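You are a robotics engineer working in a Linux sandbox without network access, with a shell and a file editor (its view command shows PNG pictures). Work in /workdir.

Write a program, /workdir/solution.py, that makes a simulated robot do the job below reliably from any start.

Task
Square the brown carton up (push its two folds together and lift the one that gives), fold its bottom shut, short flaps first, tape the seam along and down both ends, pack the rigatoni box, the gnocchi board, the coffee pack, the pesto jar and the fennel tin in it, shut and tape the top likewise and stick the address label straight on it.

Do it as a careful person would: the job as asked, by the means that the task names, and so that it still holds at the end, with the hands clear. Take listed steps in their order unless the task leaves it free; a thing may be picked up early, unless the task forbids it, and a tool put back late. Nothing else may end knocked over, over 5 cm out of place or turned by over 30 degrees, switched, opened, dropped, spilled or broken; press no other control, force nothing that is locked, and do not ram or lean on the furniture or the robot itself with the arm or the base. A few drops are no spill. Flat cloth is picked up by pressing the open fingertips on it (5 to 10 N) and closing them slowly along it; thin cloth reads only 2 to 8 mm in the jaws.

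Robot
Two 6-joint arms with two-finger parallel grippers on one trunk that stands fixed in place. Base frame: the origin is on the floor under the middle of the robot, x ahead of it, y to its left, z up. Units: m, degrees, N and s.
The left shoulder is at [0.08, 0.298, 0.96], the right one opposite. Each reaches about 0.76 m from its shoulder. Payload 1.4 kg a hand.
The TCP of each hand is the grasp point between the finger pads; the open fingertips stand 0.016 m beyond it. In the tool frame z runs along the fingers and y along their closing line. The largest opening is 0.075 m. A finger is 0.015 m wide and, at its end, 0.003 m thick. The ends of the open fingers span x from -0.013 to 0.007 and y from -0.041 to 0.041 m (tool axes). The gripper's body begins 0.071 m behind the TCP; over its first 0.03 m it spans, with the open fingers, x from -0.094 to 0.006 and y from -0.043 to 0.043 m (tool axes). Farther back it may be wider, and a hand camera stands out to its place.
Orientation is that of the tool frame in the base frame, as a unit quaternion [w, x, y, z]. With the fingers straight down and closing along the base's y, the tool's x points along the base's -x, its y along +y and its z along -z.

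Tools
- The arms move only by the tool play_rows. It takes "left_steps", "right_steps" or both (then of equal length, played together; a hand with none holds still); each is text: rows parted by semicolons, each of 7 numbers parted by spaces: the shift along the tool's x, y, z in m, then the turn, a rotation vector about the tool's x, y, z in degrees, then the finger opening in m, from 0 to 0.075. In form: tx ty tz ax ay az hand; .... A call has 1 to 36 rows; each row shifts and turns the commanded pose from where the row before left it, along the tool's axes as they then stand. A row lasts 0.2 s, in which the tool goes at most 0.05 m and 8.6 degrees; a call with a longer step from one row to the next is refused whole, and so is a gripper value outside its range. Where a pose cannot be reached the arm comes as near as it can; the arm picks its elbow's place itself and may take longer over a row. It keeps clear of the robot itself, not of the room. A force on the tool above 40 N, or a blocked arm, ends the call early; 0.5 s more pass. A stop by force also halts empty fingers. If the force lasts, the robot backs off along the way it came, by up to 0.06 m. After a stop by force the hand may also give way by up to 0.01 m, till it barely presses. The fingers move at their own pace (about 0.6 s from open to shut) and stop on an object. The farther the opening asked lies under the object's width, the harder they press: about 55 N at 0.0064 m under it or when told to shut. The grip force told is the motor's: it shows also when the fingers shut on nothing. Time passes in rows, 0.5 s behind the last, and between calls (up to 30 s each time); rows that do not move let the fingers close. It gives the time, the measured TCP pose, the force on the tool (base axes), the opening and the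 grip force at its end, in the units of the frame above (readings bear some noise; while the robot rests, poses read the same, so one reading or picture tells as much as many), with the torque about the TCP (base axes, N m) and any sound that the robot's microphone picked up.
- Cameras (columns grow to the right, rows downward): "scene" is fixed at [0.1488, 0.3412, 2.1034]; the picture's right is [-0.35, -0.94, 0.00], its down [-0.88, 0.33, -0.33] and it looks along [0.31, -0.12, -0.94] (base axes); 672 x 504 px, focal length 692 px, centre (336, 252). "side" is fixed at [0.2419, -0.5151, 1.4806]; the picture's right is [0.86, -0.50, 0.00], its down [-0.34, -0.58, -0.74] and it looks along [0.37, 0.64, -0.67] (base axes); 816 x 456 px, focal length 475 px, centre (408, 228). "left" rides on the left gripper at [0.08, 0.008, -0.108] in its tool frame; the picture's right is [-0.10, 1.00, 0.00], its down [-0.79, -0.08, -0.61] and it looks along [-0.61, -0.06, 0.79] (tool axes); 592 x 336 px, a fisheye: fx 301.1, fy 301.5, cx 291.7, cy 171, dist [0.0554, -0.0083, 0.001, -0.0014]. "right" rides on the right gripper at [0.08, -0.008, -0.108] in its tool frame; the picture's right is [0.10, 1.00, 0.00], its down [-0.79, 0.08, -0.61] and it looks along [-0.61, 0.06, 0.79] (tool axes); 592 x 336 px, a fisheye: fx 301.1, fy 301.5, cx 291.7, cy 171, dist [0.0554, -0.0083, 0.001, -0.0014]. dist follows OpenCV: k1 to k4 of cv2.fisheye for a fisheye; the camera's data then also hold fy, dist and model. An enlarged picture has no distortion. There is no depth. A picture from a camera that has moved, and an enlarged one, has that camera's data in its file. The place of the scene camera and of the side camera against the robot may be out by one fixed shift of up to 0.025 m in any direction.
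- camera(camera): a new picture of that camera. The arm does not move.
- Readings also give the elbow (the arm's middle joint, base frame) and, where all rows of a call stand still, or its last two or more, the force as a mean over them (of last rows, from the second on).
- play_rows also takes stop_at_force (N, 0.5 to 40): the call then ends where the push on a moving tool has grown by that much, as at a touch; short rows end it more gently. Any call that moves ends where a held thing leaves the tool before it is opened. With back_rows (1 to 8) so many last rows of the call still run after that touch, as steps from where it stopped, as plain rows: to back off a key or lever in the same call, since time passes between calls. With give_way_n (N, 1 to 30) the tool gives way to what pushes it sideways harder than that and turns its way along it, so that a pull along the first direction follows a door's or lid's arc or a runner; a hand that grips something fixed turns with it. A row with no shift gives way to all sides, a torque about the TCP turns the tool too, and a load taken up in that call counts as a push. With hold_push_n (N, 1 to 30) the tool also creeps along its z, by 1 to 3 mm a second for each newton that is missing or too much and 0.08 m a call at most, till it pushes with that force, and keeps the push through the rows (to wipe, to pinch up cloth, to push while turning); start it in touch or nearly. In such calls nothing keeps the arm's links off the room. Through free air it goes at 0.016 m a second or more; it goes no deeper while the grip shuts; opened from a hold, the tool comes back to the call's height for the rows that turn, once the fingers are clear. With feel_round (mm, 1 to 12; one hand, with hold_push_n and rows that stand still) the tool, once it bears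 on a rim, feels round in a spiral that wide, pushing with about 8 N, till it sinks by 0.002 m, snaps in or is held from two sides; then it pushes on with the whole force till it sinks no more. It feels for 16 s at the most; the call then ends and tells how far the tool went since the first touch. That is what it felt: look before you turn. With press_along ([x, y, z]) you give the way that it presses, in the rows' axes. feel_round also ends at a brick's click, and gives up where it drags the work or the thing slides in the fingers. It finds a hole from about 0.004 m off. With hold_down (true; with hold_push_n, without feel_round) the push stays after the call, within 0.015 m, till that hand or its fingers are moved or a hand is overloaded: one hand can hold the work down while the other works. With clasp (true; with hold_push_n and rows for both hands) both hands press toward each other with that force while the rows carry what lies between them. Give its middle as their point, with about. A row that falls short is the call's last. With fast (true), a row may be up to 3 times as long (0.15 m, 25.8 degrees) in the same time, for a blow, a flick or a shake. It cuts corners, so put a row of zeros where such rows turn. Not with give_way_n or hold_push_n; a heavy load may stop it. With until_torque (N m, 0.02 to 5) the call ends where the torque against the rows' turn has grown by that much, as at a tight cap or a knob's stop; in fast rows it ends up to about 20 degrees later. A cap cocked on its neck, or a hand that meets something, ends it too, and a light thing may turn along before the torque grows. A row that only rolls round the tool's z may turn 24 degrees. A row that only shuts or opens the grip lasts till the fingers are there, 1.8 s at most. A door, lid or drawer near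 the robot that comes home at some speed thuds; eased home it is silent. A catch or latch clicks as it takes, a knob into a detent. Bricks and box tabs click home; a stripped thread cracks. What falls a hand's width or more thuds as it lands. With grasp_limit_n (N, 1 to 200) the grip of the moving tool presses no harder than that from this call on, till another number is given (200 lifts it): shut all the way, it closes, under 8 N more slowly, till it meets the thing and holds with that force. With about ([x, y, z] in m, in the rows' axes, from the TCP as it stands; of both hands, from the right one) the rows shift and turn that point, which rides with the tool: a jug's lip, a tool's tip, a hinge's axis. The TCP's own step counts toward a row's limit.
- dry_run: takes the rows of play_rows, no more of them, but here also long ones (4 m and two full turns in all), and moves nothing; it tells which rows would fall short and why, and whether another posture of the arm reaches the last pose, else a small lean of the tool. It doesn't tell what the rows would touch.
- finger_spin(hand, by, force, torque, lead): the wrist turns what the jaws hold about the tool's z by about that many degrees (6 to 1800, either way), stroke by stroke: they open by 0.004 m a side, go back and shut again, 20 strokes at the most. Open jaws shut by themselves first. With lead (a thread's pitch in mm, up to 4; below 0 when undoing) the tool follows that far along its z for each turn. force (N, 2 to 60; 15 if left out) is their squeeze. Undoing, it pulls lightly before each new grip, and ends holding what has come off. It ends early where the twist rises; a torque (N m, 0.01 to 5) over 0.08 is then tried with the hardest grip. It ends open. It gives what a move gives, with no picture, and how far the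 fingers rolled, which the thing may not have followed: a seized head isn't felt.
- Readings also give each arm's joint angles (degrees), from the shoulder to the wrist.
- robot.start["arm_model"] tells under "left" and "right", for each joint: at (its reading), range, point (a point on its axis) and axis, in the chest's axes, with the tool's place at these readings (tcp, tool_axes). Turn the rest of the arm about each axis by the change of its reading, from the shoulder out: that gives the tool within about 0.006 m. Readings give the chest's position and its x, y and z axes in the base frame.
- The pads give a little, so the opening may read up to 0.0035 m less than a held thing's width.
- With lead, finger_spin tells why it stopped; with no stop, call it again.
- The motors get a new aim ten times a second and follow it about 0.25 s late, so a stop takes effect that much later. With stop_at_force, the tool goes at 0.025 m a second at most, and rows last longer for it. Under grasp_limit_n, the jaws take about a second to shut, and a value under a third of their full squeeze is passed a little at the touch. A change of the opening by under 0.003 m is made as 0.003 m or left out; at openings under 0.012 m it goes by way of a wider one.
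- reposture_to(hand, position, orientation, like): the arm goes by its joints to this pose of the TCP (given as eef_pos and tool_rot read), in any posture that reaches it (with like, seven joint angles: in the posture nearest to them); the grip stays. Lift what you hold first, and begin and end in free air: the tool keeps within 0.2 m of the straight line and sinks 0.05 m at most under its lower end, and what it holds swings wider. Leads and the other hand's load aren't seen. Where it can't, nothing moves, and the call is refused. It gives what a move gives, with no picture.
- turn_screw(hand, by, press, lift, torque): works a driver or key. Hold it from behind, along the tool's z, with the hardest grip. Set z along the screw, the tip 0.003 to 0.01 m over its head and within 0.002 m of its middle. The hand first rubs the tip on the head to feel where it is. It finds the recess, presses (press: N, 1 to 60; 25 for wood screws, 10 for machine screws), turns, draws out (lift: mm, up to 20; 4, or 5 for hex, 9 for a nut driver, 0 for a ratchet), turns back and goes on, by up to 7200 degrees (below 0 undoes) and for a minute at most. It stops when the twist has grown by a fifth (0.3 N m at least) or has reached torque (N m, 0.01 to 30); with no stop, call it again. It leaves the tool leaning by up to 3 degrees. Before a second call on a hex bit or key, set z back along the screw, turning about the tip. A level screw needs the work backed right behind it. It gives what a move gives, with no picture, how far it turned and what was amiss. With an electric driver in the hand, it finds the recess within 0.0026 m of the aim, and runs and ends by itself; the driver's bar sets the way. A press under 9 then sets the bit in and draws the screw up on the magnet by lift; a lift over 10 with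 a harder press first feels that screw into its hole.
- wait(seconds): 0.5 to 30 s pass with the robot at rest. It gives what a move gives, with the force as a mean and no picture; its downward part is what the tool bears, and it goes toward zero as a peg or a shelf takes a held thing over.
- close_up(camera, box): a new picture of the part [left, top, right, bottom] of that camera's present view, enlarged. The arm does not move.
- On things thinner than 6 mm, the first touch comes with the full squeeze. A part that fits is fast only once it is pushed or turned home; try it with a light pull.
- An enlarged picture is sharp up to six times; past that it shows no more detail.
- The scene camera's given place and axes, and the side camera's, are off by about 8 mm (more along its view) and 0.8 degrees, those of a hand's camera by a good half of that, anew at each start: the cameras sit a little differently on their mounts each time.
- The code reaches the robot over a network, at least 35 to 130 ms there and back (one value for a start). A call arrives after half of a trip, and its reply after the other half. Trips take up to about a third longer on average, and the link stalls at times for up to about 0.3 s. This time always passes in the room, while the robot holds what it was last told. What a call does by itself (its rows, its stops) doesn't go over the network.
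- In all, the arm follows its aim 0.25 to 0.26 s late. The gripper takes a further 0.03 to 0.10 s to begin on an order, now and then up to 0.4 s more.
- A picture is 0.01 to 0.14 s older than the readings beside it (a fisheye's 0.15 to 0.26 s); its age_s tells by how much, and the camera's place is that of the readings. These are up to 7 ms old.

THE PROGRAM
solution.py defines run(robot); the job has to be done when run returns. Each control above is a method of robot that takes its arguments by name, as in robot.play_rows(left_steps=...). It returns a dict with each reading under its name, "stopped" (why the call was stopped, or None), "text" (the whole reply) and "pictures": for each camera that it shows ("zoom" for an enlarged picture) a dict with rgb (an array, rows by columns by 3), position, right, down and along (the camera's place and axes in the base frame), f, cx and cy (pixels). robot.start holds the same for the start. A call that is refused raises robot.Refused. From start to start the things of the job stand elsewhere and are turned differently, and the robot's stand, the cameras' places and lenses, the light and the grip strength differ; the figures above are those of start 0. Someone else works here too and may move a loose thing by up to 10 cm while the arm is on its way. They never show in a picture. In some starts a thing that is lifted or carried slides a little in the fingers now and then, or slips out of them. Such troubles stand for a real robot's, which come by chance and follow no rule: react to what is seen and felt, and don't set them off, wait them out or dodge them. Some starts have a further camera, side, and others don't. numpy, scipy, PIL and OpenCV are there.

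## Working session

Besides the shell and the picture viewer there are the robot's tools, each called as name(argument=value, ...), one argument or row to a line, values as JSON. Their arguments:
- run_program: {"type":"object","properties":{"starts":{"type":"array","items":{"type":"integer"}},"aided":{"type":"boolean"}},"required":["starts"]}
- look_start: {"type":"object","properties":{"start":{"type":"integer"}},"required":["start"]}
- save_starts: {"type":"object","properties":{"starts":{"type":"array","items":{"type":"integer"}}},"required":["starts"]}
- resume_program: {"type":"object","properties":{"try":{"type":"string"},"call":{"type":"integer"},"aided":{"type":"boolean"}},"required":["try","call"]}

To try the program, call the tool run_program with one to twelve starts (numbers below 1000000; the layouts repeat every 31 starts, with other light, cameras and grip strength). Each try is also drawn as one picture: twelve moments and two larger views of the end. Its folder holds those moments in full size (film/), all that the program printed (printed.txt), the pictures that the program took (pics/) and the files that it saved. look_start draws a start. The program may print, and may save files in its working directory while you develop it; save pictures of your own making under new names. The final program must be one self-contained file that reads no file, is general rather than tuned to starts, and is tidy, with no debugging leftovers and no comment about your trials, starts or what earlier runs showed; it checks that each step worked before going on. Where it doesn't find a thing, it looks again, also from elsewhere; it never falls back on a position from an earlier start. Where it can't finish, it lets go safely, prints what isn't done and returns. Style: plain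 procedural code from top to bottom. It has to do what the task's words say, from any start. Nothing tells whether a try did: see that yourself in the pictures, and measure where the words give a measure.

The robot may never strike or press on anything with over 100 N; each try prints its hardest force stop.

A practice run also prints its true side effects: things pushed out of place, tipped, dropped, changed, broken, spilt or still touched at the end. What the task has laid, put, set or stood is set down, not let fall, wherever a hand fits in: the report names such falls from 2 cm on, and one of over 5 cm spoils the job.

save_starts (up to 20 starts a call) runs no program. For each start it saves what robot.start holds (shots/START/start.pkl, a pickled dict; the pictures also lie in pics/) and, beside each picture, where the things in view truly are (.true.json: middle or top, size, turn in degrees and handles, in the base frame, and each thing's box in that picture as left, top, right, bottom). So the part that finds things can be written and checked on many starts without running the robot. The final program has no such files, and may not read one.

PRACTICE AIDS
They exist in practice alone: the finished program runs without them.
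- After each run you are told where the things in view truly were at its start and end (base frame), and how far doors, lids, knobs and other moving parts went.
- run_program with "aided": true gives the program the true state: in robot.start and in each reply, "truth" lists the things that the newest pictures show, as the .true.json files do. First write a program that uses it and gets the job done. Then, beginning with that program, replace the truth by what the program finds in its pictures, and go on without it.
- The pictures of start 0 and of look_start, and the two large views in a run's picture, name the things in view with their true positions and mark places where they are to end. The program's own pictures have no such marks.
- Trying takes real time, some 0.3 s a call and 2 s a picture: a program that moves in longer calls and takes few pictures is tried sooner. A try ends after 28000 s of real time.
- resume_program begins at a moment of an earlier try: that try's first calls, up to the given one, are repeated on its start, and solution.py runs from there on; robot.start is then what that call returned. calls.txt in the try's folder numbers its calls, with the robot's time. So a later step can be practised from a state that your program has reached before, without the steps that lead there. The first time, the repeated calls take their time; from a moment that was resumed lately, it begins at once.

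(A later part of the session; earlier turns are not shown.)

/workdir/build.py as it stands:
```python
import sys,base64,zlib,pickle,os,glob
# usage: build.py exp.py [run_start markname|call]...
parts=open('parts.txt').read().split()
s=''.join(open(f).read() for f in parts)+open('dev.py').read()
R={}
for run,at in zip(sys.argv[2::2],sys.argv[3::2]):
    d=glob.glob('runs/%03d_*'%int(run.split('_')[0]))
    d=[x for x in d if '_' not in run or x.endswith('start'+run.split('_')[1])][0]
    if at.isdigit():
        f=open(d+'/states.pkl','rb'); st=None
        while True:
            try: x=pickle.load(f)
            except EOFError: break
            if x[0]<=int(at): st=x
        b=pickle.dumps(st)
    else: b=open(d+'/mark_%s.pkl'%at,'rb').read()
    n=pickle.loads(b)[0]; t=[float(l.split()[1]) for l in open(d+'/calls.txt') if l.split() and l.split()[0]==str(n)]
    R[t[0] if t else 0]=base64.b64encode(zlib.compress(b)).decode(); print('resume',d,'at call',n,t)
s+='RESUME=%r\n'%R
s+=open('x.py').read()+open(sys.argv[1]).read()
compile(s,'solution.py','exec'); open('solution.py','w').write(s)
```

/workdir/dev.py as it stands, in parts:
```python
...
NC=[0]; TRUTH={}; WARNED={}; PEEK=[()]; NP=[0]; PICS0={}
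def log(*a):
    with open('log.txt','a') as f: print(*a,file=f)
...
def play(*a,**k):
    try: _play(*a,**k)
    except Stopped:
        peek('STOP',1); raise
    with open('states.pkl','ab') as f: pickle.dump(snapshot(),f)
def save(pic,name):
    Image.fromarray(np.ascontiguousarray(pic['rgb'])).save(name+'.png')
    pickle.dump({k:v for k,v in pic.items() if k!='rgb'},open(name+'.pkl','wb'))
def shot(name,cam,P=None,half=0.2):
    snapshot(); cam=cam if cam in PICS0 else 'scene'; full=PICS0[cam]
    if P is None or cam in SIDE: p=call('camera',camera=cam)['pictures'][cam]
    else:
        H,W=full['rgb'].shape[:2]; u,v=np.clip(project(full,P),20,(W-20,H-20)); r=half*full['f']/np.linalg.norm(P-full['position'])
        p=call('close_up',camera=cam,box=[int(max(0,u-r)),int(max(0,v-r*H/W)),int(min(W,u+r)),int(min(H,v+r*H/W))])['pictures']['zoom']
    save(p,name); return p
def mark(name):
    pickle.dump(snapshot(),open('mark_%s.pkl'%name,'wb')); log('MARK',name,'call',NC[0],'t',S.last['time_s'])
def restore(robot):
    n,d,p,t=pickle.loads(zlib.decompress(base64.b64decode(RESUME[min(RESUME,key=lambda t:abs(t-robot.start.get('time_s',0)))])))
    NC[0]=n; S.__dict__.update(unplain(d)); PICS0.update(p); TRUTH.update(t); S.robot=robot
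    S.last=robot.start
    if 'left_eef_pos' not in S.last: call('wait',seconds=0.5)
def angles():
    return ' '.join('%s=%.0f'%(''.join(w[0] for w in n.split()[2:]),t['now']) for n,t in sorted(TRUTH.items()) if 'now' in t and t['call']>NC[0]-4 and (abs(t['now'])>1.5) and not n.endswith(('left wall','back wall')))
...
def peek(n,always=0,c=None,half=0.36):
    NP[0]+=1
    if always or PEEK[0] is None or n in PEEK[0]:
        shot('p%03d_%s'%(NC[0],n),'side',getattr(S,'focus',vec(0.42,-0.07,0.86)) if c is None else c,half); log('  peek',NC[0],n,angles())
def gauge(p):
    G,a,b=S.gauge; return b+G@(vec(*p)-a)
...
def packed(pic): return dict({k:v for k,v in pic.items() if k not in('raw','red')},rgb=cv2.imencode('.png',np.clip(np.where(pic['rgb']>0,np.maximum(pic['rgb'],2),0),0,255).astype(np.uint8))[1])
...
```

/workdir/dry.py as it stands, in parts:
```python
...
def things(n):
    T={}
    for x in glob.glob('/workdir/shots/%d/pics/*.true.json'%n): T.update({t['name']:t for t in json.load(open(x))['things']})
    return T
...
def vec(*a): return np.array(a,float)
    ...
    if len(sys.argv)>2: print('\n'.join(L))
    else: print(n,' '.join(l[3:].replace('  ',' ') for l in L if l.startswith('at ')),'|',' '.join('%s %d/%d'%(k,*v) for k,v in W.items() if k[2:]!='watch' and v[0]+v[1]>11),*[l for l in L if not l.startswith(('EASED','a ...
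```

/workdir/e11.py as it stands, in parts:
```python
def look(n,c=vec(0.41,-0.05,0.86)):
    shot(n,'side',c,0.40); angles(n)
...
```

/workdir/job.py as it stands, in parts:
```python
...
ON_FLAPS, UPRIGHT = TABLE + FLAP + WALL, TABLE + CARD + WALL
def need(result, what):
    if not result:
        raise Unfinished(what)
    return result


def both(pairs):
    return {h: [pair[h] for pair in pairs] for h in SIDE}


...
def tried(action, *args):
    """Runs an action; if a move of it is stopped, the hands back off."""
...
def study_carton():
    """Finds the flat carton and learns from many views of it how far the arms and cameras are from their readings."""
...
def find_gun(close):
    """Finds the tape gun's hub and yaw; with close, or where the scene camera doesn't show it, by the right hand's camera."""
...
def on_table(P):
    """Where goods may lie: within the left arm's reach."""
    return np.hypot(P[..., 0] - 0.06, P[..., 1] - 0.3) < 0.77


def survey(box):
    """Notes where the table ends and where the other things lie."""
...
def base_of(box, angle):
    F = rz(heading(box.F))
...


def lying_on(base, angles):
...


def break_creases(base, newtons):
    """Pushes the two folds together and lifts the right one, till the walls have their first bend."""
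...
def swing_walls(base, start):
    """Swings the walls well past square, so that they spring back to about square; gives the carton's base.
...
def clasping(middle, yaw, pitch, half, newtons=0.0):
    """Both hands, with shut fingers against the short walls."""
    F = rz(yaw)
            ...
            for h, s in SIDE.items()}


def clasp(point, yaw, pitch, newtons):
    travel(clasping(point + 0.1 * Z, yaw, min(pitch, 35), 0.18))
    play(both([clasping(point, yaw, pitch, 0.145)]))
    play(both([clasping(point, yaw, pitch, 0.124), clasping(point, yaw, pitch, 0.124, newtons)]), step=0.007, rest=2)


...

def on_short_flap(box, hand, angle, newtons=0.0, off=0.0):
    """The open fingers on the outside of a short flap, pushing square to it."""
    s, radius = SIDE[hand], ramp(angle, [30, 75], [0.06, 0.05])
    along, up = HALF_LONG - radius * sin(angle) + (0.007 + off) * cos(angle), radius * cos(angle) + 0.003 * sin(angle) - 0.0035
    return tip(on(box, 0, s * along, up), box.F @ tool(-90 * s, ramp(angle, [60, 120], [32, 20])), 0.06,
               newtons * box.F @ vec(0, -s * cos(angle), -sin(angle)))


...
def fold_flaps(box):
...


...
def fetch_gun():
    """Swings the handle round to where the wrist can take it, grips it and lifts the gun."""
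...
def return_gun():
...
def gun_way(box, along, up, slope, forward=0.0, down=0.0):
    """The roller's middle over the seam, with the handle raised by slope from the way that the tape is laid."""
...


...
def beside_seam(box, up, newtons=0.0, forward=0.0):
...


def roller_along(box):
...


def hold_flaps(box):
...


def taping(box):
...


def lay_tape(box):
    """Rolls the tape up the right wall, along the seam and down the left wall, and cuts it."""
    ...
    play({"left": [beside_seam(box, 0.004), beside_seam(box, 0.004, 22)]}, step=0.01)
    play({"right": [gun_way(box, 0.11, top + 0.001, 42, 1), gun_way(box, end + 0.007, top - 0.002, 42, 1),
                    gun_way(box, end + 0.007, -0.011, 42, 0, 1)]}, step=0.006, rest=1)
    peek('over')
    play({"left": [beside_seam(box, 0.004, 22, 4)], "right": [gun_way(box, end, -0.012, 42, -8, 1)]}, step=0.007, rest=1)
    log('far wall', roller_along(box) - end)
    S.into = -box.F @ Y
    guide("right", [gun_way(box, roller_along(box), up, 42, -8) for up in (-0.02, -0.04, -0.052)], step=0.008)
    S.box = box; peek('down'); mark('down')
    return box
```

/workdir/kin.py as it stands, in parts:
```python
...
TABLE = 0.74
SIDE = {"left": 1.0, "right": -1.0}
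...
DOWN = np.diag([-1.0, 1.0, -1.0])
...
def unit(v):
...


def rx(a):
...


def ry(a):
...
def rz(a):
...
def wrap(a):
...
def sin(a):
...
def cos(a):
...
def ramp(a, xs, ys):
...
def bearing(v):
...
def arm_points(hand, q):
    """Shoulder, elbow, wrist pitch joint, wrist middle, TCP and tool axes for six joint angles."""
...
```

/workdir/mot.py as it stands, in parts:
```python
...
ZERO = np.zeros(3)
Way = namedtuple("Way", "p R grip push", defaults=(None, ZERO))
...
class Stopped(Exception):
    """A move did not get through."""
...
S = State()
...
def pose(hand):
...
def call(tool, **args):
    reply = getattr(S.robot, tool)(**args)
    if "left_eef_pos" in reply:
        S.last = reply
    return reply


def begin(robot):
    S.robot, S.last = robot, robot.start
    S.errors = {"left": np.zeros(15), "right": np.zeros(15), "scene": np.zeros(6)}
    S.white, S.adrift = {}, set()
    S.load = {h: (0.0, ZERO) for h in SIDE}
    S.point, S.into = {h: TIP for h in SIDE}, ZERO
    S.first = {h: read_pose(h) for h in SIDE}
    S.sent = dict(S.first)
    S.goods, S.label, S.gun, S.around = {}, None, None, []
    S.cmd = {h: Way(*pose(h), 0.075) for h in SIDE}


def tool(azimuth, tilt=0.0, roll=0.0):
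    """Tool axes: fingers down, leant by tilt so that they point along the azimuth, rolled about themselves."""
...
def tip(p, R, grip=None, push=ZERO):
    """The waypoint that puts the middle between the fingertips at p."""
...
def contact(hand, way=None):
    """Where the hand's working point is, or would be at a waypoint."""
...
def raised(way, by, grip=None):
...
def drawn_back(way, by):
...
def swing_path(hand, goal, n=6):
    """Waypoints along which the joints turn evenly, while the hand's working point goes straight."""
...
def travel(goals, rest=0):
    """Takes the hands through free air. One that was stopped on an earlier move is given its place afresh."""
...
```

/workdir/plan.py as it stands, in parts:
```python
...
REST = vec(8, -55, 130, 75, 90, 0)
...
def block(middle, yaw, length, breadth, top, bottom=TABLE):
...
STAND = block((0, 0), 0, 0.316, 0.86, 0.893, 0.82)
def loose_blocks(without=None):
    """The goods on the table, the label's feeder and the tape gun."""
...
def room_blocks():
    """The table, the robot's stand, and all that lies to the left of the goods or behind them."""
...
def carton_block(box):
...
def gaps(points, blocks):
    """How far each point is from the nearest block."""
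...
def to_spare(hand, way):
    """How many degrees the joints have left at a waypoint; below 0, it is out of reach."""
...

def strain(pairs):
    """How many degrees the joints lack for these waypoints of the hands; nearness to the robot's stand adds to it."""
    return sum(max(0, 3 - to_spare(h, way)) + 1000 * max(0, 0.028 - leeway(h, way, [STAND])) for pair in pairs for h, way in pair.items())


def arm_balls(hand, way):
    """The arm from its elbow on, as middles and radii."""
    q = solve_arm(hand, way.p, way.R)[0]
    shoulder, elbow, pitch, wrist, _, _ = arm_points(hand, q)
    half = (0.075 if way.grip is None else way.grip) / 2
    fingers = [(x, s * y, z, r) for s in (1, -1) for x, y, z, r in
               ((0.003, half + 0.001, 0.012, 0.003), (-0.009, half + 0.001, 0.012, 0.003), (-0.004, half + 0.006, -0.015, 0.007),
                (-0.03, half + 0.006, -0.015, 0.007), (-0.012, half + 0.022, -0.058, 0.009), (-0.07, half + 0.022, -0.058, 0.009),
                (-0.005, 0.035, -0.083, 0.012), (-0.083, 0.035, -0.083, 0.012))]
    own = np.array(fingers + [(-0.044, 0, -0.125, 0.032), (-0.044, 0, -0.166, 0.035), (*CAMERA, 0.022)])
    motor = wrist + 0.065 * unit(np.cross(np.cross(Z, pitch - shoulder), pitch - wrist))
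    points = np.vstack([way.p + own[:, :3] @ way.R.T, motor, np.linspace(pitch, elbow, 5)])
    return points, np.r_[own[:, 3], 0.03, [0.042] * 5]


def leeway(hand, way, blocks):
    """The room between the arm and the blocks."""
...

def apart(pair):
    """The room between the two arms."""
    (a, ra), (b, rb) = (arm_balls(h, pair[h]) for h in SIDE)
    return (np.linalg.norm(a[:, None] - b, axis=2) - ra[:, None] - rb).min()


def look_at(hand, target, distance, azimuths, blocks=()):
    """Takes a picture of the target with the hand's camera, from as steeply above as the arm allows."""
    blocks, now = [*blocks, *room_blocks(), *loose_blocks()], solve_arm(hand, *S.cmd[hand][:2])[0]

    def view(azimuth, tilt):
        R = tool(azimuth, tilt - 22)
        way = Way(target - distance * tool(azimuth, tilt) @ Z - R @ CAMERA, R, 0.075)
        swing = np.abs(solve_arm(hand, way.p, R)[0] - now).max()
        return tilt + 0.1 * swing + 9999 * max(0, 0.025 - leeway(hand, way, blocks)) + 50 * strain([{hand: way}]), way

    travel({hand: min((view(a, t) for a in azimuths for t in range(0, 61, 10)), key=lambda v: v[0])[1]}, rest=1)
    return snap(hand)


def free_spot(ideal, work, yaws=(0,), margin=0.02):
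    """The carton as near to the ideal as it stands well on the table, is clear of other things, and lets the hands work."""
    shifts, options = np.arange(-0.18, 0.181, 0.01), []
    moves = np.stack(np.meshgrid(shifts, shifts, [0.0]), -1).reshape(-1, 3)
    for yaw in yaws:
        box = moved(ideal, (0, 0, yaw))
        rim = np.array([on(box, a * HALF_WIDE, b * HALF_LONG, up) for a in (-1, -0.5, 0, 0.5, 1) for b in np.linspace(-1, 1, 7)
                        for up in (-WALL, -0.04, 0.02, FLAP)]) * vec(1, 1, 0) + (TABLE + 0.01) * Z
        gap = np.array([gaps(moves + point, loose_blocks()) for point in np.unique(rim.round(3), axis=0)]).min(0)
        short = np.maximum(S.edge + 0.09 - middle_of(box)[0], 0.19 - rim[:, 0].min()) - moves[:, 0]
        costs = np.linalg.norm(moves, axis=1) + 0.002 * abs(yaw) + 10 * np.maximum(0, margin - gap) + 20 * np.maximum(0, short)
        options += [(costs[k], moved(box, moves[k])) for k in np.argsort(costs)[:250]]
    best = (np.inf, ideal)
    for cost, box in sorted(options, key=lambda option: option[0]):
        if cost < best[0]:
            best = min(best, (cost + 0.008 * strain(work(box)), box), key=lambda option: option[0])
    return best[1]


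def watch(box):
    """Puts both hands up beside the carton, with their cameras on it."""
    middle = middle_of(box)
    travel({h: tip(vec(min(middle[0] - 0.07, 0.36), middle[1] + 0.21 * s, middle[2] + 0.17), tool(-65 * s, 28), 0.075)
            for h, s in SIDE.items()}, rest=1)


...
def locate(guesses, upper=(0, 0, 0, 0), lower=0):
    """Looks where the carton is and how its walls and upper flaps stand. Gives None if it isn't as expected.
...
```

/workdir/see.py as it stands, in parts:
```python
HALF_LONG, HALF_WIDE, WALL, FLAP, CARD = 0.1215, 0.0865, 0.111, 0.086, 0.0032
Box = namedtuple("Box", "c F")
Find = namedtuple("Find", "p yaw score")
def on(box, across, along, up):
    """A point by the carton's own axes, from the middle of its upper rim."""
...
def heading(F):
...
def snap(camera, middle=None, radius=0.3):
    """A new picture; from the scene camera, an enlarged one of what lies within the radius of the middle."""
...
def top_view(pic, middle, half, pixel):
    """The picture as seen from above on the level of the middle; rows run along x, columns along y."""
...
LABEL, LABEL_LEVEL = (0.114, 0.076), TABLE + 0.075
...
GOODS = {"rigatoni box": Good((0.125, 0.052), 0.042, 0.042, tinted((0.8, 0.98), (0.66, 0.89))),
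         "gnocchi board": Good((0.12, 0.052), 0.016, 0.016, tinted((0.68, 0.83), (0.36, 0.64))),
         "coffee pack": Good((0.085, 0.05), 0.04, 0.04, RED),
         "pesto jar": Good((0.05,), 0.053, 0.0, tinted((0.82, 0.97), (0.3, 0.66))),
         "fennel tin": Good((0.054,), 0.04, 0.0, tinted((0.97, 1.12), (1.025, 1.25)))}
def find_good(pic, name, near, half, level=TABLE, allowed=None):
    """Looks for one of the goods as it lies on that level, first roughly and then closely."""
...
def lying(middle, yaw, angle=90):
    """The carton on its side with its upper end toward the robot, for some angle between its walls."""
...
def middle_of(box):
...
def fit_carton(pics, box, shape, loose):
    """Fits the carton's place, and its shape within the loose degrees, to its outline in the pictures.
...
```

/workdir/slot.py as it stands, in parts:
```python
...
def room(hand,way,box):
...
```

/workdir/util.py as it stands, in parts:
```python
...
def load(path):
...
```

```bash
cd /workdir; export OMP_NUM_THREADS=1 OPENBLAS_NUM_THREADS=1; cp job.py job_v3.py; python3 - <<'E'
s=open('mot.py').read()
s=s.replace('''    if "left_eef_pos" in reply:
        S.last = reply
''','''    if "left_eef_pos" in reply:
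        S.last = reply
    S.snapped |= any("heard" in line and "snap" in line for line in reply["text"].splitlines())
''').replace("S.white, S.adrift = {}, set()","S.white, S.adrift, S.snapped = {}, set(), False")
open('mot.py','w').write(s)
s=open('dev.py').read()
s=s.replace("NC[0]=n; S.__dict__","NC[0]=n; S.snapped=False; S.__dict__")
s=s.replace("def angles():","def truly(name):\n    t=TRUTH.get(name); return t and t['call']>NC[0]-3 and Find(gauge(t['centre']),t['yaw']+bearing(S.gauge[0]@X),t['tilt'])\ndef versus(name,at):\n    t=truly(name); return '%s %.2f'%(name[:3],at.score)+(' e%s %.0f'%(((at.p-t.p)[:2]*1000).round(0),wrap(2*(at.yaw-t.yaw))/2) if t else '')\ndef angles():")
open('dev.py','w').write(s)
s=open('plan.py').read()
a=s.index('def strain'); b=s.index('def arm_balls')
s=s[:a]+'''def strain(pairs, blocks=()):
    """How many degrees the joints lack for these waypoints of the hands, plus the millimetres that they lack in room."""
    return sum(max(0, 3 - to_spare(h, way)) + 1000 * max(0, 0.028 - leeway(h, way, [STAND]))
               + (1000 * max(0, 0.012 - leeway(h, way, blocks)) if blocks else 0) for pair in pairs for h, way in pair.items())


def cheapest(options, extra):
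    """Of pairs of a cost and a choice, the one that costs least when the extra cost of its choice is added."""
    best = (np.inf, None)
    for cost, choice in sorted(options, key=lambda option: option[0]):
        if cost < best[0]:
            best = min(best, (cost + extra(choice), choice), key=lambda option: option[0])
    return best


'''+s[b:]
a=s.index('def apart'); b=s.index('def look_at'); s=s[:a]+s[b:]
a=s.index('    best = (np.inf, ideal)'); b=s.index('def watch')
s=s[:a]+'''    return cheapest(options, lambda box: 0.008 * strain(work(box), loose_blocks()))[1]


'''+s[b:]
open('plan.py','w').write(s)

s=open('job.py').read()
a=s.index('def clasp('); b=s.index('def on_short_flap(')
s=s[:a]+'''def over_clasp(point, yaw, pitch):
    pitches = sorted(range(20, 56, 5), key=lambda other: abs(other - min(pitch, 35)))
    return min((clasping(point + 0.1 * Z, yaw, other, 0.17) for other in pitches), key=lambda pair: strain([pair]))


def clasp(point, yaw, pitch, newtons):
    travel(over_clasp(point, yaw, pitch))
    play(both([clasping(point, yaw, pitch, 0.145)]))
    play(both([clasping(point, yaw, pitch, 0.124), clasping(point, yaw, pitch, 0.124, newtons)]), step=0.007, rest=2)


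def unclasp(point, yaw, pitch):
    play(both([clasping(point, yaw, pitch, 0.124), clasping(point, yaw, pitch, 0.15)]), step=0.012)
    play(both([over_clasp(point, yaw, pitch)]))


def shift_carton(box, goal, packed=False):
    """Takes the carton between both hands to another place and turns it. Once it is packed, it slides there."""
    a, b = (middle_of(at) + 0.015 * Z for at in (box, goal))
    yaws, (newtons, lift) = (heading(box.F), heading(goal.F)), (11, 0) if packed else (7, 0.015)
    pitch = min(range(50, 9, -5), key=lambda pitch: strain([clasping(p, yaw, pitch, 0.14) for p, yaw in zip((a, b), yaws)], loose_blocks()))
    clasp(a, yaws[0], pitch, newtons)
    play(both([clasping(a + t * (b - a) + lift * Z, ramp(t, [0, 1], yaws), pitch, 0.124, newtons) for t in np.linspace(0, 1, 8)]),
         step=0.012, swing=5)
    play(both([clasping(b - 0.002 * Z, yaws[1], pitch, 0.124, newtons)]), step=0.006, rest=1)
    peek('shifted')
    unclasp(b, yaws[1], pitch)


def holding(box):
    return [clasping(middle_of(box) + 0.015 * Z, heading(box.F), 45, 0.14)]


def find_carton(box, upper=(0, 0, 0, 0), lower=0):
    return need(locate([(box, 90)], upper, lower), "the carton was not found as it should stand")[0]


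def bring_carton(box, goal, upper=(0, 0, 0, 0), lower=0, packed=False):
    """Shifts the carton till it is seen at the goal."""
    for _ in range(3):
        if np.linalg.norm(box.c - goal.c) < 0.02 and abs(heading(box.F) - heading(goal.F)) < 5:
            break
        shift_carton(box, goal, packed)
        box = find_carton(goal, upper, lower)
    return box


def tipping(box, hold):
    return [clasping(on(box, hold[0], 0, hold[1]), heading(box.F), 62, 0.14)]


def tip_over(box, goal, hold):
    """Takes the carton by its short walls at the hold (across, up), turns it a quarter forward and sets it down."""
    a, b = (on(at, hold[0], 0, hold[1]) for at in (box, goal))
    yaws = heading(box.F), heading(goal.F)
    clasp(a, yaws[0], 62, 7)
    peek('clasp')
    high = max(a[2], b[2]) + 0.055
    path = [(0, min(high, a[2] + 0.06), 55), (0.6, high, 30), (1, high - 0.02, -5)]
    play(both([clasping(vec(*(a + t * (b - a))[:2], z), ramp(t, [0, 1], yaws), pitch, 0.124, 7) for t, z, pitch in path]),
         step=0.015, swing=5, rest=2)
    peek('hang')
    play(both([clasping(b, yaws[1], -5, 0.124, 7)]), step=0.008, rest=2)
    unclasp(b, yaws[1], -5)


'''+s[b:]
s=s.replace("S.box = box; peek('down'); mark('down')\n    return box\n",'''S.box = box; peek('down'); mark('down')
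    return box
''')
open('job.py','w').write(s)
E
cat > pack.py <<'E'


Grasp = namedtuple("Grasp", "tilt offset twist lean", defaults=(0.0, 0.0, 0.0))


def is_long(name):
    return len(GOODS[name].size) > 1


def grasp_height(name, grasp):
    """How high above the foot of one of the goods the TCP goes."""
    return max(0.6 * GOODS[name].height, 0.016 * cos(grasp.tilt) + 0.0075 * abs(sin(grasp.tilt)) + 0.04 * abs(sin(grasp.lean)))


def round_good(name, at, grasp, back=0.0):
    """The open hand round one of the goods, or drawn back from there. The fingers are tilted toward its yaw."""
    R = rz(at.yaw + grasp.twist) @ rx(grasp.lean) @ ry(-grasp.tilt) @ DOWN
    return Way(vec(*at.p[:2], TABLE + grasp_height(name, grasp)) + grasp.offset * rz(at.yaw) @ X - back * R @ Z, R, 0.075)


def packing_grasp(name):
    return Grasp(0, 0.02) if is_long(name) else Grasp(35)


def fetching_grasps(name):
    """Grasps for the left hand, each with a cost for how awkward it is."""
    length, low = GOODS[name].size[0], GOODS[name].height < 0.02
    tilts = (-30, -15, 0, 15, 30, 40, 44 if low else 50)
    if not is_long(name):
        return [(0.1 * abs(tilt - 20), Grasp(tilt)) for tilt in tilts] + [(6, Grasp(50, -0.01))]
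    return [(0.1 * abs(tilt - 10) + 10 * abs(part) + 0.2 * abs(twist) + 0.25 * abs(lean), Grasp(tilt, part * length, twist, lean))
            for tilt in tilts for part in (0, -0.2, 0.2, -0.36) for twist in (0, 10, -10, 20, -20)
            for lean in ((0, 8, -8) if low else (0, 10, -10, 20, -20))]


def hindrance(hand, name, at, grasp):
    blocks = [*S.around, *room_blocks()[2:], *loose_blocks(name)]
    return strain([{hand: round_good(name, at, grasp, back)} for back in (0, 0.07)], blocks)


def best_grasp(hand, name, at, grasps):
    """Gives what hinders the best grasp, the thing with the yaw along which it is taken, and that grasp."""
    outward = bearing(at.p - vec(0.06, 0.3 * SIDE[hand], 0))
    yaws = (at.yaw, at.yaw + 180) if is_long(name) else outward + np.arange(-120, 121, 20)
    at, grasp = cheapest([(cost + 0.02 * abs(wrap(yaw - outward)), (at._replace(yaw=yaw), grasp)) for yaw in yaws for cost, grasp in grasps],
                         lambda choice: 2 * hindrance(hand, name, *choice))[1]
    return hindrance(hand, name, at, grasp), at, grasp


def handover_spot(box, name, at, grasp):
    """A free place beside the carton where the left hand can set the thing down and the right hand can take it."""
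    def extra(spot):
        cost = hindrance("left", name, spot, grasp) + 1000 * max(0, 0.01 + GOODS[name].size[0] / 2 - gaps(spot.p, S.around + loose_blocks(name)))
        return cost if cost > 5 else cost + sum(best_grasp("right", name, spot._replace(p=spot.p + slip), [(0, packing_grasp(name))])[0]
                                                for slip in (vec(0.008, 0.008, 0), vec(0, -0.008, 0)))

    spots = [Find(vec(x, box.c[1] + HALF_LONG + y, at.p[2]), yaw, 0) for x in np.arange(max(0.3, S.edge + 0.065), 0.55, 0.025)
             for y in np.arange(0.09, 0.22, 0.02) for yaw in range(-160, 121, 20)]
    return cheapest([(20 * np.linalg.norm(spot.p - vec(0.38, 0.05, at.p[2])) + 0.02 * abs(spot.yaw + 20), spot) for spot in spots], extra)[1]


def in_slot(box, name, far, level, up=0.0, grip=None):
    """The right hand with one of the goods in the carton: long ones on the right, round ones on the left, in two rows."""
    grasp, lean = packing_grasp(name), 20 * far
    height = CARD + level + grasp_height(name, grasp) * cos(lean) + 0.026 * sin(lean)
    return Way(on(box, 0.037 if far else -0.021, -0.006 if is_long(name) else 0.066, height - WALL + up),
               box.F @ ry(-lean) @ tool(90, grasp.tilt), grip)


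def packing(box):
    return [{"right": in_slot(box, name, far, 0, up)} for name in ("coffee pack", "pesto jar") for far in (0, 1) for up in (0, 0.22)]


def next_slot(name, packed):
    """Whether it goes into the far row, and on what level. The board shares a row with one of the other long things."""
    before = [other for other in packed if is_long(other) == is_long(name)]
    if len(before) == 2 or before == ["gnocchi board"]:
        return len(before) == 1, 0 if before[0] == "gnocchi board" and len(before) == 2 else GOODS[before[-1]].height
    return not before, 0


def go_to_rest(turn=0):
    rest = {h: Way(*arm_points(h, REST + vec(turn, 0, 0, 0, 0, 0))[4:], 0.075) for h in SIDE}
    travel({h: way for h, way in rest.items() if np.linalg.norm(way.p - S.cmd[h].p) > 0.001 or h in S.adrift})


def find_goods(names):
    """Looks for the goods on the table: with the scene camera, also with the arms turned aside, then with the left hand's."""
    def allowed(P):
        return on_table(P) & (gaps(P, S.around) > 0.01)

    known, missing = dict(S.goods), list(names)
    for turn in (0, 55, None):
        if turn is not None:
            go_to_rest(turn)
            pic = snap("scene")
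        for name in list(missing):
            if turn is None:
                pic = look_at("left", known[name].p if name in known else vec(0.45, 0.25, TABLE), 0.36, (-60, -30, 0), S.around)
            for near, half in [(known[name].p, 0.12)] * (name in known) + [((0.48, 0.12), (0.29, 0.43))]:
                found = find_good(pic, name, near, half, allowed=allowed)
                if found.score > 1.3:
                    S.goods[name] = found
                    missing.remove(name)
                    break
        if not missing:
            break
    log('goods', *[versus(n, S.goods[n]) for n in names if n not in missing], missing)
    return [name for name in names if name not in missing]


def take_good(hand, name, at, grasp):
    """Goes to one of the goods, makes sure that it still lies there, and grips it. Gives its place."""
    over = round_good(name, at, grasp, 0.07)
    travel({hand: raised(over, max(0.03, (1.0 if hand == "right" else 0.92) - over.p[2]))})
    play({hand: [over]}, rest=1)
    pic = snap(hand)
    seen = find_good(pic, name, at.p, 0.03)
    pickle.dump((packed(pic), name, tuple(at), tuple(grasp), tuple(truly(name) or ())), open('hover_%03d.pkl' % NC[0], 'wb'))
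    log('hover', hand[0], np.round(grasp, 2), versus(name, seen), ((seen.p - at.p)[:2] @ rz(at.yaw)[:2, :2] * 1000).round(0))
    play({hand: [round_good(name, at, grasp)]}, step=0.012, rest=1)
    peek('round', c=at.p, half=0.2)
    if pose(hand)[0][2] > S.cmd[hand].p[2] + 0.01:
        raise Stopped("the fingers did not get round the " + name)
    play({hand: [S.cmd[hand]._replace(grip=0)]}, rest=1, grasp_limit_n=12)
    log('w %.3f' % width(hand))
    if width(hand) < 0.03:
        raise Stopped("the %s is not in the jaws" % name)
    S.load[hand] = (1.0, ZERO)


def let_go(hand, opening):
    S.load[hand] = (0.0, ZERO)
    play({hand: [S.cmd[hand]._replace(grip=opening)]}, rest=2)


def hand_over(box, name, at, grasp):
    """The left hand brings one of the goods to where the right hand can take it."""
    level = grasp._replace(twist=0, lean=0)
    spot = handover_spot(box, name, at, level)
    log('spot', spot.p[:2], spot.yaw)
    take_good("left", name, at, grasp)
    start, end = S.cmd["left"], round_good(name, spot, level)._replace(grip=0)
    play({"left": [raised(start, 0.03)]}, step=0.015)
    blocks, path = loose_blocks(name), swing_path("left", raised(end, 0.03))
    if blocks and any(leeway("left", way, blocks) < 0.01 or gaps(way.p * vec(1, 1, 0) + TABLE * Z, blocks) < 0.11 for way in path[:-1]):
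        path = [raised(way, 0.05) for way in [S.cmd["left"], *path]]
    play({"left": path + [raised(end, 0.015)]}, step=0.025, swing=6)
    play({"left": [raised(end, -0.003)]}, step=0.008, rest=1)
    S.goods[name] = spot
    let_go("left", 0.075)
    play({"left": [drawn_back(S.cmd["left"], 0.05), raised(drawn_back(S.cmd["left"], 0.06), 0.12)]})


def hooking(name, at, pulled=0.0, up=0.0):
    """The shut left fingers, leaning over the far edge of one of the goods."""
    outward = bearing(at.p - vec(0.06, 0.3, 0))
    across = rz(at.yaw) @ Y * np.sign(cos(at.yaw + 90 - outward))
    along = -rz(at.yaw) @ X * np.sign(cos(at.yaw - outward))
    edge = at.p + 0.026 * across + 0.015 * along if is_long(name) else at.p + 0.026 * rz(outward) @ X
    return tip(edge + (0.014 - pulled) * rz(outward) @ X + (up - 0.003) * Z, tool(outward, 50), 0)


def draw_nearer(name):
    at = S.goods[name]
    travel({"left": hooking(name, at, 0.05, 0.12)})
    play({"left": [hooking(name, at, 0, 0.03)]})
    play({"left": [hooking(name, at), hooking(name, at, 0.08)]}, step=0.01)
    peek('hooked', c=at.p, half=0.2)
    play({"left": [hooking(name, at, 0.07, 0.02), hooking(name, at, 0.1, 0.15)]})
    S.goods[name] = at._replace(p=at.p - 0.06 * unit((at.p - vec(0.06, 0.3, 0)) * vec(1, 1, 0)))


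def stow(box, name, at, grasp, done):
    """The right hand takes one of the goods and sets it down in the carton."""
    take_good("right", name, at, grasp)
    far, level = next_slot(name, done)
    start, high = S.cmd["right"], box.c[2] + FLAP + 0.055
    end = in_slot(box, name, far, level)
    play({"right": [raised(start, 0.02)]}, step=0.012)
    play({"right": [raised(start, high - start.p[2])]})
    play({"right": swing_path("right", raised(end, high - end.p[2]))}, step=0.025, swing=6, rest=1)
    play({"right": [raised(end, 0.03)]}, step=0.018)
    play({"right": [raised(end, -0.002)]}, step=0.008, rest=1)
    log('in', name[:3], far, level, ((pose("right")[0] - end.p) * 1000).round(0))
    peek('slot')
    if pose("right")[0][2] > end.p[2] + 0.02:
        play({"right": [raised(end, 0.03), raised(end, high - end.p[2]), raised(start, high - start.p[2]), raised(start, 0.02)]}, step=0.02)
        play({"right": [start]}, step=0.008, rest=1)
        raise Stopped("the %s did not get down into the carton" % name)
    done.append(name)
    del S.goods[name]
    let_go("right", GOODS[name].size[-1] + 0.012)
    play({"right": [raised(end, 0.05), raised(end, high - end.p[2])]}, step=0.02)


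def pack_goods(box):
    """Packs the goods, the nearest first. Each move begins with a new look."""
    done, errands = [], dict.fromkeys(GOODS, 0)
    while len(done) < len(GOODS):
        S.around = [carton_block(box)]
        names = [name for name in GOODS if name not in done]
        seen = [name for name in find_goods(names) if errands[name] < 6]
        need(seen, "not packed: " + ", ".join(names))
        go_to_rest()
        again, _, support = fit_carton([snap("scene", middle_of(box), 0.25)], box, vec(90, 0, 0, 0, 0, 90, 90, 90, 90), np.zeros(9))
        log('again', ((again.c - box.c) * 1000).round(0)[:2], '%.1f %.2f' % (heading(again.F) - heading(box.F), support))
        if support < 0.4 or np.linalg.norm(again.c - box.c) > 0.006 or abs(heading(again.F) - heading(box.F)) > 2.5:
            box = find_carton(box, lower=90)
            continue
        seen.sort(key=lambda name: np.linalg.norm(S.goods[name].p - vec(0.06, 0.3, 0))
                  + 0.3 * (name == "gnocchi board" and not any(map(is_long, done))))
        plans = {name: best_grasp("right", name, S.goods[name], [(0, packing_grasp(name))]) for name in seen}
        name = next((name for name in seen if plans[name][0] < 3 and (errands[name] or name != "gnocchi board" or any(map(is_long, done)))), None)
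        if name:
            tried(stow, box, name, *plans[name][1:], done)
        else:
            plans = {name: best_grasp("left", name, S.goods[name], fetching_grasps(name)) for name in seen}
            name = min(seen, key=lambda name: max(3, plans[name][0]))
            log('plan', name[:3], '%.0f' % plans[name][0])
            if plans[name][0] > 6 and strain([{"left": hooking(name, S.goods[name])}]) < 25:
                tried(draw_nearer, name)
            else:
                tried(hand_over, box, name, *plans[name][1:])
        errands[name] += 1
    return box


def at_label(at, dip, back=0.0, up=0.0, grip=0.03):
    """The right hand, lying flat, with the near end of the label between its fingertips."""
    return tip(at.p - (0.045 + back) * rz(at.yaw) @ X + up * Z, tool(at.yaw, 90 - dip, 90), grip)


def label_place(box):
    return Find(on(box, 0.043, 0, CARD), heading(box.F) + 90, 0)


def on_label(box, along, up=0.0, newtons=0.0, across=0.0, grip=0.0):
    return tip(on(box, 0.043 + across, along, CARD + 0.004 + up), box.F @ tool(0, 42), grip, -newtons * Z)


def fetching_label():
    dip = next((dip for dip in range(5, 40, 5) if to_spare("right", at_label(S.label, dip, 0.03)) > 2), 40)
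    return [at_label(S.label, dip + 20, 0.07, 0.1), at_label(S.label, dip + 5, 0.04), at_label(S.label, dip),
            at_label(S.label, dip + 5, 0.03, 0.012, None), at_label(S.label, dip + 15, 0.08, 0.1, None)]


def labelling(box):
    clear = min(leeway("right", way, [block(box.c, heading(box.F), 2 * HALF_WIDE, 2 * HALF_LONG, box.c[2])]) for way in fetching_label())
    return [{"right": at_label(label_place(box), 18, 0, 0.009, 0)}, {"right": at_label(label_place(box), 22, 0.04, 0.02, 0)},
            {"left": on_label(box, 0.04)}, {"left": on_label(box, -0.05)}, *holding(box)], clear


def take_label():
    high, before, there, off, away = fetching_label()
    travel({"right": high})
    play({"right": [before]}, step=0.02, rest=1)
    play({"right": [there]}, step=0.008, rest=1)
    play({"right": [there._replace(grip=0)]}, rest=3, grasp_limit_n=200)
    log('label w', width("right"))
    peek('pinch', c=S.label.p, half=0.2)
    if width("right") > 0.002:
        play({"right": [there, before]}, step=0.012)
        raise Stopped("the jaws have caught the label's feeder")
    play({"right": [off, away]}, step=0.01)


def stick_label(box):
    """Lays the label's far end on the flap, lowers the rest, and presses it on with the left hand."""
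    at = label_place(box)
    play({"right": swing_path("right", at_label(at, 18, -0.02, 0.11, None)), "left": swing_path("left", on_label(box, 0.12, 0.1))}, step=0.02, swing=5, rest=2)
    peek('label0', c=at.p, half=0.2)
    play({"right": [at_label(at, 18, 0.102 * (cos(slope) - 1), 0.102 * sin(slope), None) for slope in (42, 32, 22, 12, 5)]}, step=0.008, rest=1)
    peek('label1', c=at.p, half=0.2)
    play({"left": [on_label(box, 0.035, 0.03), on_label(box, 0.035, 0.01)]})
    play({"left": [on_label(box, 0.035), on_label(box, 0.035, 0, 8)]}, step=0.008, rest=1)
    play({"left": [on_label(box, 0.005, 0, 8)]}, step=0.01)
    peek('label2', c=at.p, half=0.2)
    play({"right": [at_label(at, 18, 0, 0.011, 0.008), at_label(at, 20, 0.03, 0.012, 0.008)]}, step=0.006, rest=1)
    peek('label3', c=at.p, half=0.2)
    play({"right": [at_label(at, 35, 0.1, 0.08, 0.008)]})
    play({"left": [on_label(box, -0.05, 0, 8), on_label(box, -0.05, 0.015)]}, step=0.01)
    for across in (0.026, -0.026):
        play({"left": [on_label(box, 0, 0.015, 0, across, 0.075), on_label(box, 0, 0, 0, across, 0.075),
                       on_label(box, 0, 0, 12, across, 0.075), on_label(box, 0, 0.015, 0, across, 0.075)]}, step=0.012)
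    play({"left": [on_label(box, 0, 0.12, grip=0.075)]})
E
echo "kin.py mot.py see.py plan.py job.py pack.py" > parts.txt
cat > f3.py <<'E'
SPRUNG=(52,52,88,88); SHUT=(90,90,90,90)
def cut(box,v):
    S.snapped=False; e=roller_along(box); log('cut',v)
    steps=[[(0.002,-0.052,52,-4),(0.005,-0.052,60,-4),(0.007,-0.052,68,-4),(0.007,-0.06,68,-4)],
           [(0,-0.06,42,-8),(0.02,-0.06,42,0),(0.04,-0.06,42,0),(0.06,-0.06,42,0)],
           [(0,-0.06,42,-8),(0.004,-0.06,56,0),(0.008,-0.064,62,0),(0.02,-0.07,66,0),(0.035,-0.08,70,0),(0.05,-0.09,70,0)],
           [(0,-0.06,42,-8),(0.02,-0.05,42,0),(0.03,-0.03,42,0),(0.04,0.0,42,0)]][v]+[(0.07,-0.05,42,0),(0.09,-0.04,42,0),(0.11,-0.03,42,0),(0.13,0.0,42,0),(0.14,0.04,42,0)]
    for k,(off,up,slope,f) in enumerate(steps):
        play({'right':[gun_way(box,e+off,up,slope,f)]},step=0.006,swing=4,rest=1)
        log(' c%d %s'%(k,((contact('right')-contact('right',S.cmd['right']))@box.F*1000).round(0)[1:]))
        shot('c%d_%d'%(NC[0],k),'scene',on(box,0,0.14,-0.03),0.13)
        if S.snapped: break
    need(S.snapped,'cut')
    play({'right':[gun_way(box,e+max(off,0.04),up+0.01,42),gun_way(box,e+0.05,0.05,50)]},step=0.015)
    play({"left": [beside_seam(box, 0.004), beside_seam(box, 0.05), raised(drawn_back(beside_seam(box, 0.05), 0.15),0.05)]})
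    play({'right':[gun_way(box,0.05,0.1,70)]})
def inspect(box,tag):
    watch(box); shot(tag+'_l','left'); shot(tag+'_r','right'); shot(tag+'_s','scene',box.c,0.18)
def shut(box,lower,packed,v):
    fold_flaps(box)
    S.box=box=find_carton(box,SPRUNG,lower); mark('fold%d'%packed)
    goal=free_spot(Box(vec(0.42,-0.12,box.c[2]),rz(50)),lambda b:taping(b)+holding(b),(0,4))
    S.box=box=bring_carton(box,goal,SPRUNG,lower,packed); mark('turn%d'%packed)
    S.around=[carton_block(box)]; S.gun=find_gun(True)
    fetch_gun(); mark('gun%d'%packed)
    hold_flaps(box); box=lay_tape(box); cut(box,v); return_gun()
    S.box=box=find_carton(box,SHUT,lower); inspect(box,'tape%d'%packed); mark('taped%d'%packed)
    return box
def flip(box):
    hold=(-0.03,-WALL/2-0.013); hold2=(0,-WALL/2+0.035)
    if strain(tipping(box,hold),loose_blocks())>4:
        box=bring_carton(box,free_spot(Box(vec(0.44,-0.08,ON_FLAPS),np.eye(3)),lambda b:tipping(b,hold)+holding(b)),SHUT)
    lie=free_spot(lying((0.44,-0.08),0),lambda b: tipping(b,hold2))
    tip_over(box,Box(on(lie,0,0,-WALL),lie.F@ry(180)),hold)
    lie=find_carton(lie,lower=90)
    goal=free_spot(Box(vec(0.43,-0.17,UPRIGHT),np.eye(3)),lambda b: packing(b)+[clasping(on(b,0,0,hold2[1]),heading(b.F),-5,0.14)])
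    tip_over(lie,goal,hold2)
    S.box=box=find_carton(goal,lower=90); mark('flipped'); return box
def first(robot):
    begin(robot)
    flat=study_carton(); survey(flat); log('survey',len(S.goods)); S.box=flat; mark('survey'); S.v=int(abs(S.first['left'][0][0])*1e4)%4
    base=base_of(flat,2); break_creases(base,30)
    box,shape,_=need(locate(lying_on(base,(20,35,2))),'creases'); S.box=box; S.angle=shape[0]; mark('crease')
    base=swing_walls(base_of(box,shape[0]),shape[0])
    box,shape,_=need(locate(lying_on(base,(88,65,45))),'swing'); S.box=box; mark('square')
    need(shape[0]>68,'skew'); hold=(0,-WALL/2+0.03)
    if strain(tipping(box,hold),loose_blocks())>4:
        box=bring_carton(box,free_spot(lying((0.43,-0.05),0),lambda b: tipping(b,hold)))
    goal=free_spot(Box(vec(0.42,-0.04,ON_FLAPS),np.eye(3)),folding,(0,-10,10))
    tip_over(box,goal,hold)
    S.box=box=find_carton(goal); mark('stand'); return box
def top(box):
    goal=free_spot(Box(vec(0.42,-0.06,UPRIGHT),np.eye(3)),folding,(0,-10,10))
    S.box=box=bring_carton(box,goal,lower=90,packed=True); mark('stand1')
    return shut(box,90,True,S.v)
def label(box):
    def extra(b): ways,clear=labelling(b); return ways
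    pic=look_at('right',S.label.p,0.25,(-30,0,30),[carton_block(box)]); S.label=find_label(pic,S.label.p,0.12,LABEL_LEVEL); log('label',versus('address label',S.label))
    goal=free_spot(Box(vec(0.48,-0.02,UPRIGHT),rz(-48)),extra,(0,-6,6)); log('clear %.3f'%labelling(goal)[1])
    S.box=box=bring_carton(box,goal,SHUT,90,True); mark('label')
    take_label(); stick_label(box); go_to_rest()
    at=label_place(box); f=find_label(snap('scene',at.p,0.15),at.p,0.04,at.p[2]); log('stuck',f.score,(f.p-at.p)*1000,f.yaw-at.yaw); inspect(box,'end')
def main(robot):
    PEEK[0]=('down','slot','hooked','pinch','label0','label1','label2','label3')
    box=first(robot); box=shut(box,0,False,S.v); box=flip(box)
    S.box=box=pack_goods(box); mark('packed')
    box=top(box); label(box)
E
cat > dry2.py <<'E'
def find_goods(names): G['go_to_rest'](); return list(names)
_st=G['width']
G.update(find_goods=find_goods,fit_carton=lambda p,b,*a:(b,0,1),find_good=lambda pic,n,p,*a,**k:G['Find'](p,0,2),packed=lambda p:0,versus=lambda *a:'',shot=lambda *a,**k:0,
  find_label=lambda pic,p,*a:S.label._replace(yaw=G['wrap'](2*S.label.yaw)/2) if p is S.label.p else G['Find'](p,0,2),
  width=lambda h:{'take_good':0.05,'take_label':0}.get(sys._getframe(1).f_code.co_name,0.022))
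_c=G['call']
def call(*a,**k): r=_c(*a,**k); S.snapped=True; return r
G['call']=call
E
sed -i "s/'drop','edge','far wall','  short'/'drop','edge','far wall','  short','  long',' c','cut','again','hover','w ','in ','label','stuck','spot'/" dry.py; time python3 dry.py f3.py 9 | grep -v '^  short\|^  long' | cut -c1-150 | paste -sd'|' | sed 's/  */ /g'
```

```text
survey 5|at 41,-12/0|slide 0.0|at 41,-5/0|at 42,-4/0|at 45,-7/50|drop 0.012|edge 0.18087081415372513|far wall -0.06646116374771267|cut 3| c0 [-62. 43.]|at 31,5/50|at 44,-8/0|at 44,-8/0|at 43,-17/0|Traceback (most recent call last):| File "<string>", line 1764, in run| File "<string>", line 1834, in main| File "<string>", line 1574, in pack_goods| File "<string>", line 1453, in go_to_rest| File "<string>", line 314, in travel| File "<string>", line 1695, in play| File "<string>", line 229, in play|ValueError: max() iterable argument is empty||EASED right 62 unclasp [ 0.58 -0.19 1. ] [ -2. 65. 14. 97. 30. -65.] 13deg 0mm|EASED left 85 lay_tape [0.35 0.29 1.02] [ -22. 24. 83. 117. 36. -140.] 20deg 0mm|EASED left 99 cut [0.37 0.25 1.1 ] [ -14. 24. 62. 128. 31. -129.] 32deg 0mm|END 134 351.4|
real	0m3.360s
user	0m3.271s
sys	0m0.060s
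```

```bash
cd /workdir; export OMP_NUM_THREADS=1 OPENBLAS_NUM_THREADS=1; python3 - <<'E'
s=open('pack.py').read()
s=s.replace('''    travel({h: way for h, way in rest.items() if np.linalg.norm(way.p - S.cmd[h].p) > 0.001 or h in S.adrift})
''','''    away = {h: way for h, way in rest.items() if np.linalg.norm(way.p - S.cmd[h].p) > 0.001 or h in S.adrift}
    if away:
        travel(away)
''')
open('pack.py','w').write(s)
E
cat >> dry2.py <<'E'
G['pose']=lambda h:S.cmd[h][:2] if hasattr(S,'cmd') else G['read_pose'](h)
E
time python3 dry.py f3.py 9 | grep -v '^  short\|^  long\|^hover\|^again\|^w ' | cut -c1-150 | paste -sd'|' | sed 's/  */ /g'
```

```text
survey 5|at 41,-12/0|slide 0.0|at 41,-5/0|at 42,-4/0|at 45,-7/50|drop 0.012|edge 0.0|far wall 0.0|cut 3| c0 [0. 0.]|at 44,-8/0|at 44,-8/0|at 43,-17/0|plan cof 0|spot [0.375 0.062] -20|in cof True 0 [ 0. 0. -2.]|plan rig 0|spot [0.375 0.062] -20|in rig False 0 [ 0. 0. -2.]|plan pes 0|spot [0.375 0.062] -20|in pes True 0 [ 0. 0. -2.]|plan fen 0|spot [0.375 0.062] -20|in fen False 0 [ 0. 0. -2.]|plan gno 27|plan gno 7|plan gno 0|spot [0.375 0.062] -20|in gno False 0.042 [ 0. 0. -2.]|at 42,-6/0|at 45,-12/50|drop 0.012|edge 0.0|far wall 0.0|cut 3| c0 [0. 0.]|label |clear 0.031|at 48,-2/-48|label w 0|stuck 2 [0. 0. 0.] -42.0|EASED right 305 unclasp [ 0.58 -0.24 0.92] [ -8. 74. 14. 97. 30. -76.] 13deg 0mm|EASED left 89 lay_tape [0.49 0.17 1.02] [ -1. 48. 40. 104. 26. -104.] 19deg 0mm|EASED left 103 cut [0.5 0.13 1.1 ] [ 5. 53. 14. 114. 25. -91.] 29deg 0mm|EASED right 353 clasp [ 0.58 -0.24 0.92] [ -8. 74. 14. 97. 30. -76.] 13deg 0mm|EASED right 246 take_good [0.36 0.07 1. ] [ 56. 58. 14. 109. 90. -104.] 25deg 0mm|EASED right 252 stow [0.36 0.07 1. ] [ 56. 58. 14. 108. 90. -104.] 24deg 0mm|END 379 914.4|
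real	0m11.025s
user	0m10.965s
sys	0m0.049s
```

```bash
cd /workdir; export OMP_NUM_THREADS=1 OPENBLAS_NUM_THREADS=1; cat > t.py <<'E'
import json,glob,pickle
exec(''.join(open(f).read() for f in open('parts.txt').read().split()))
from PIL import Image
ims=[]
for n in (0,4,9,10,11,13,14,18,28,29,30,23):
    st=pickle.load(open('shots/%d/start.pkl'%n,'rb')); pic=dict(st['pictures']['scene']); pic['rgb']=pic['rgb'].astype(np.float32)+1
    rgb,seen,P=top_view(pic,vec(0.5,0.45,TABLE),(0.35,0.22),0.002)
    im=np.clip(rgb*1.2,0,255).astype(np.uint8).copy()
    for y in (0.44,0.5,0.56): im[::6,int((y-0.23)/0.002)]=(255,0,255)
    ims.append(im[::-1,::-1])
Image.fromarray(np.vstack([np.hstack(ims[:6]),np.hstack(ims[6:])])).save('v/m.png')
E
python3 t.py
```

```text
(no output)
```

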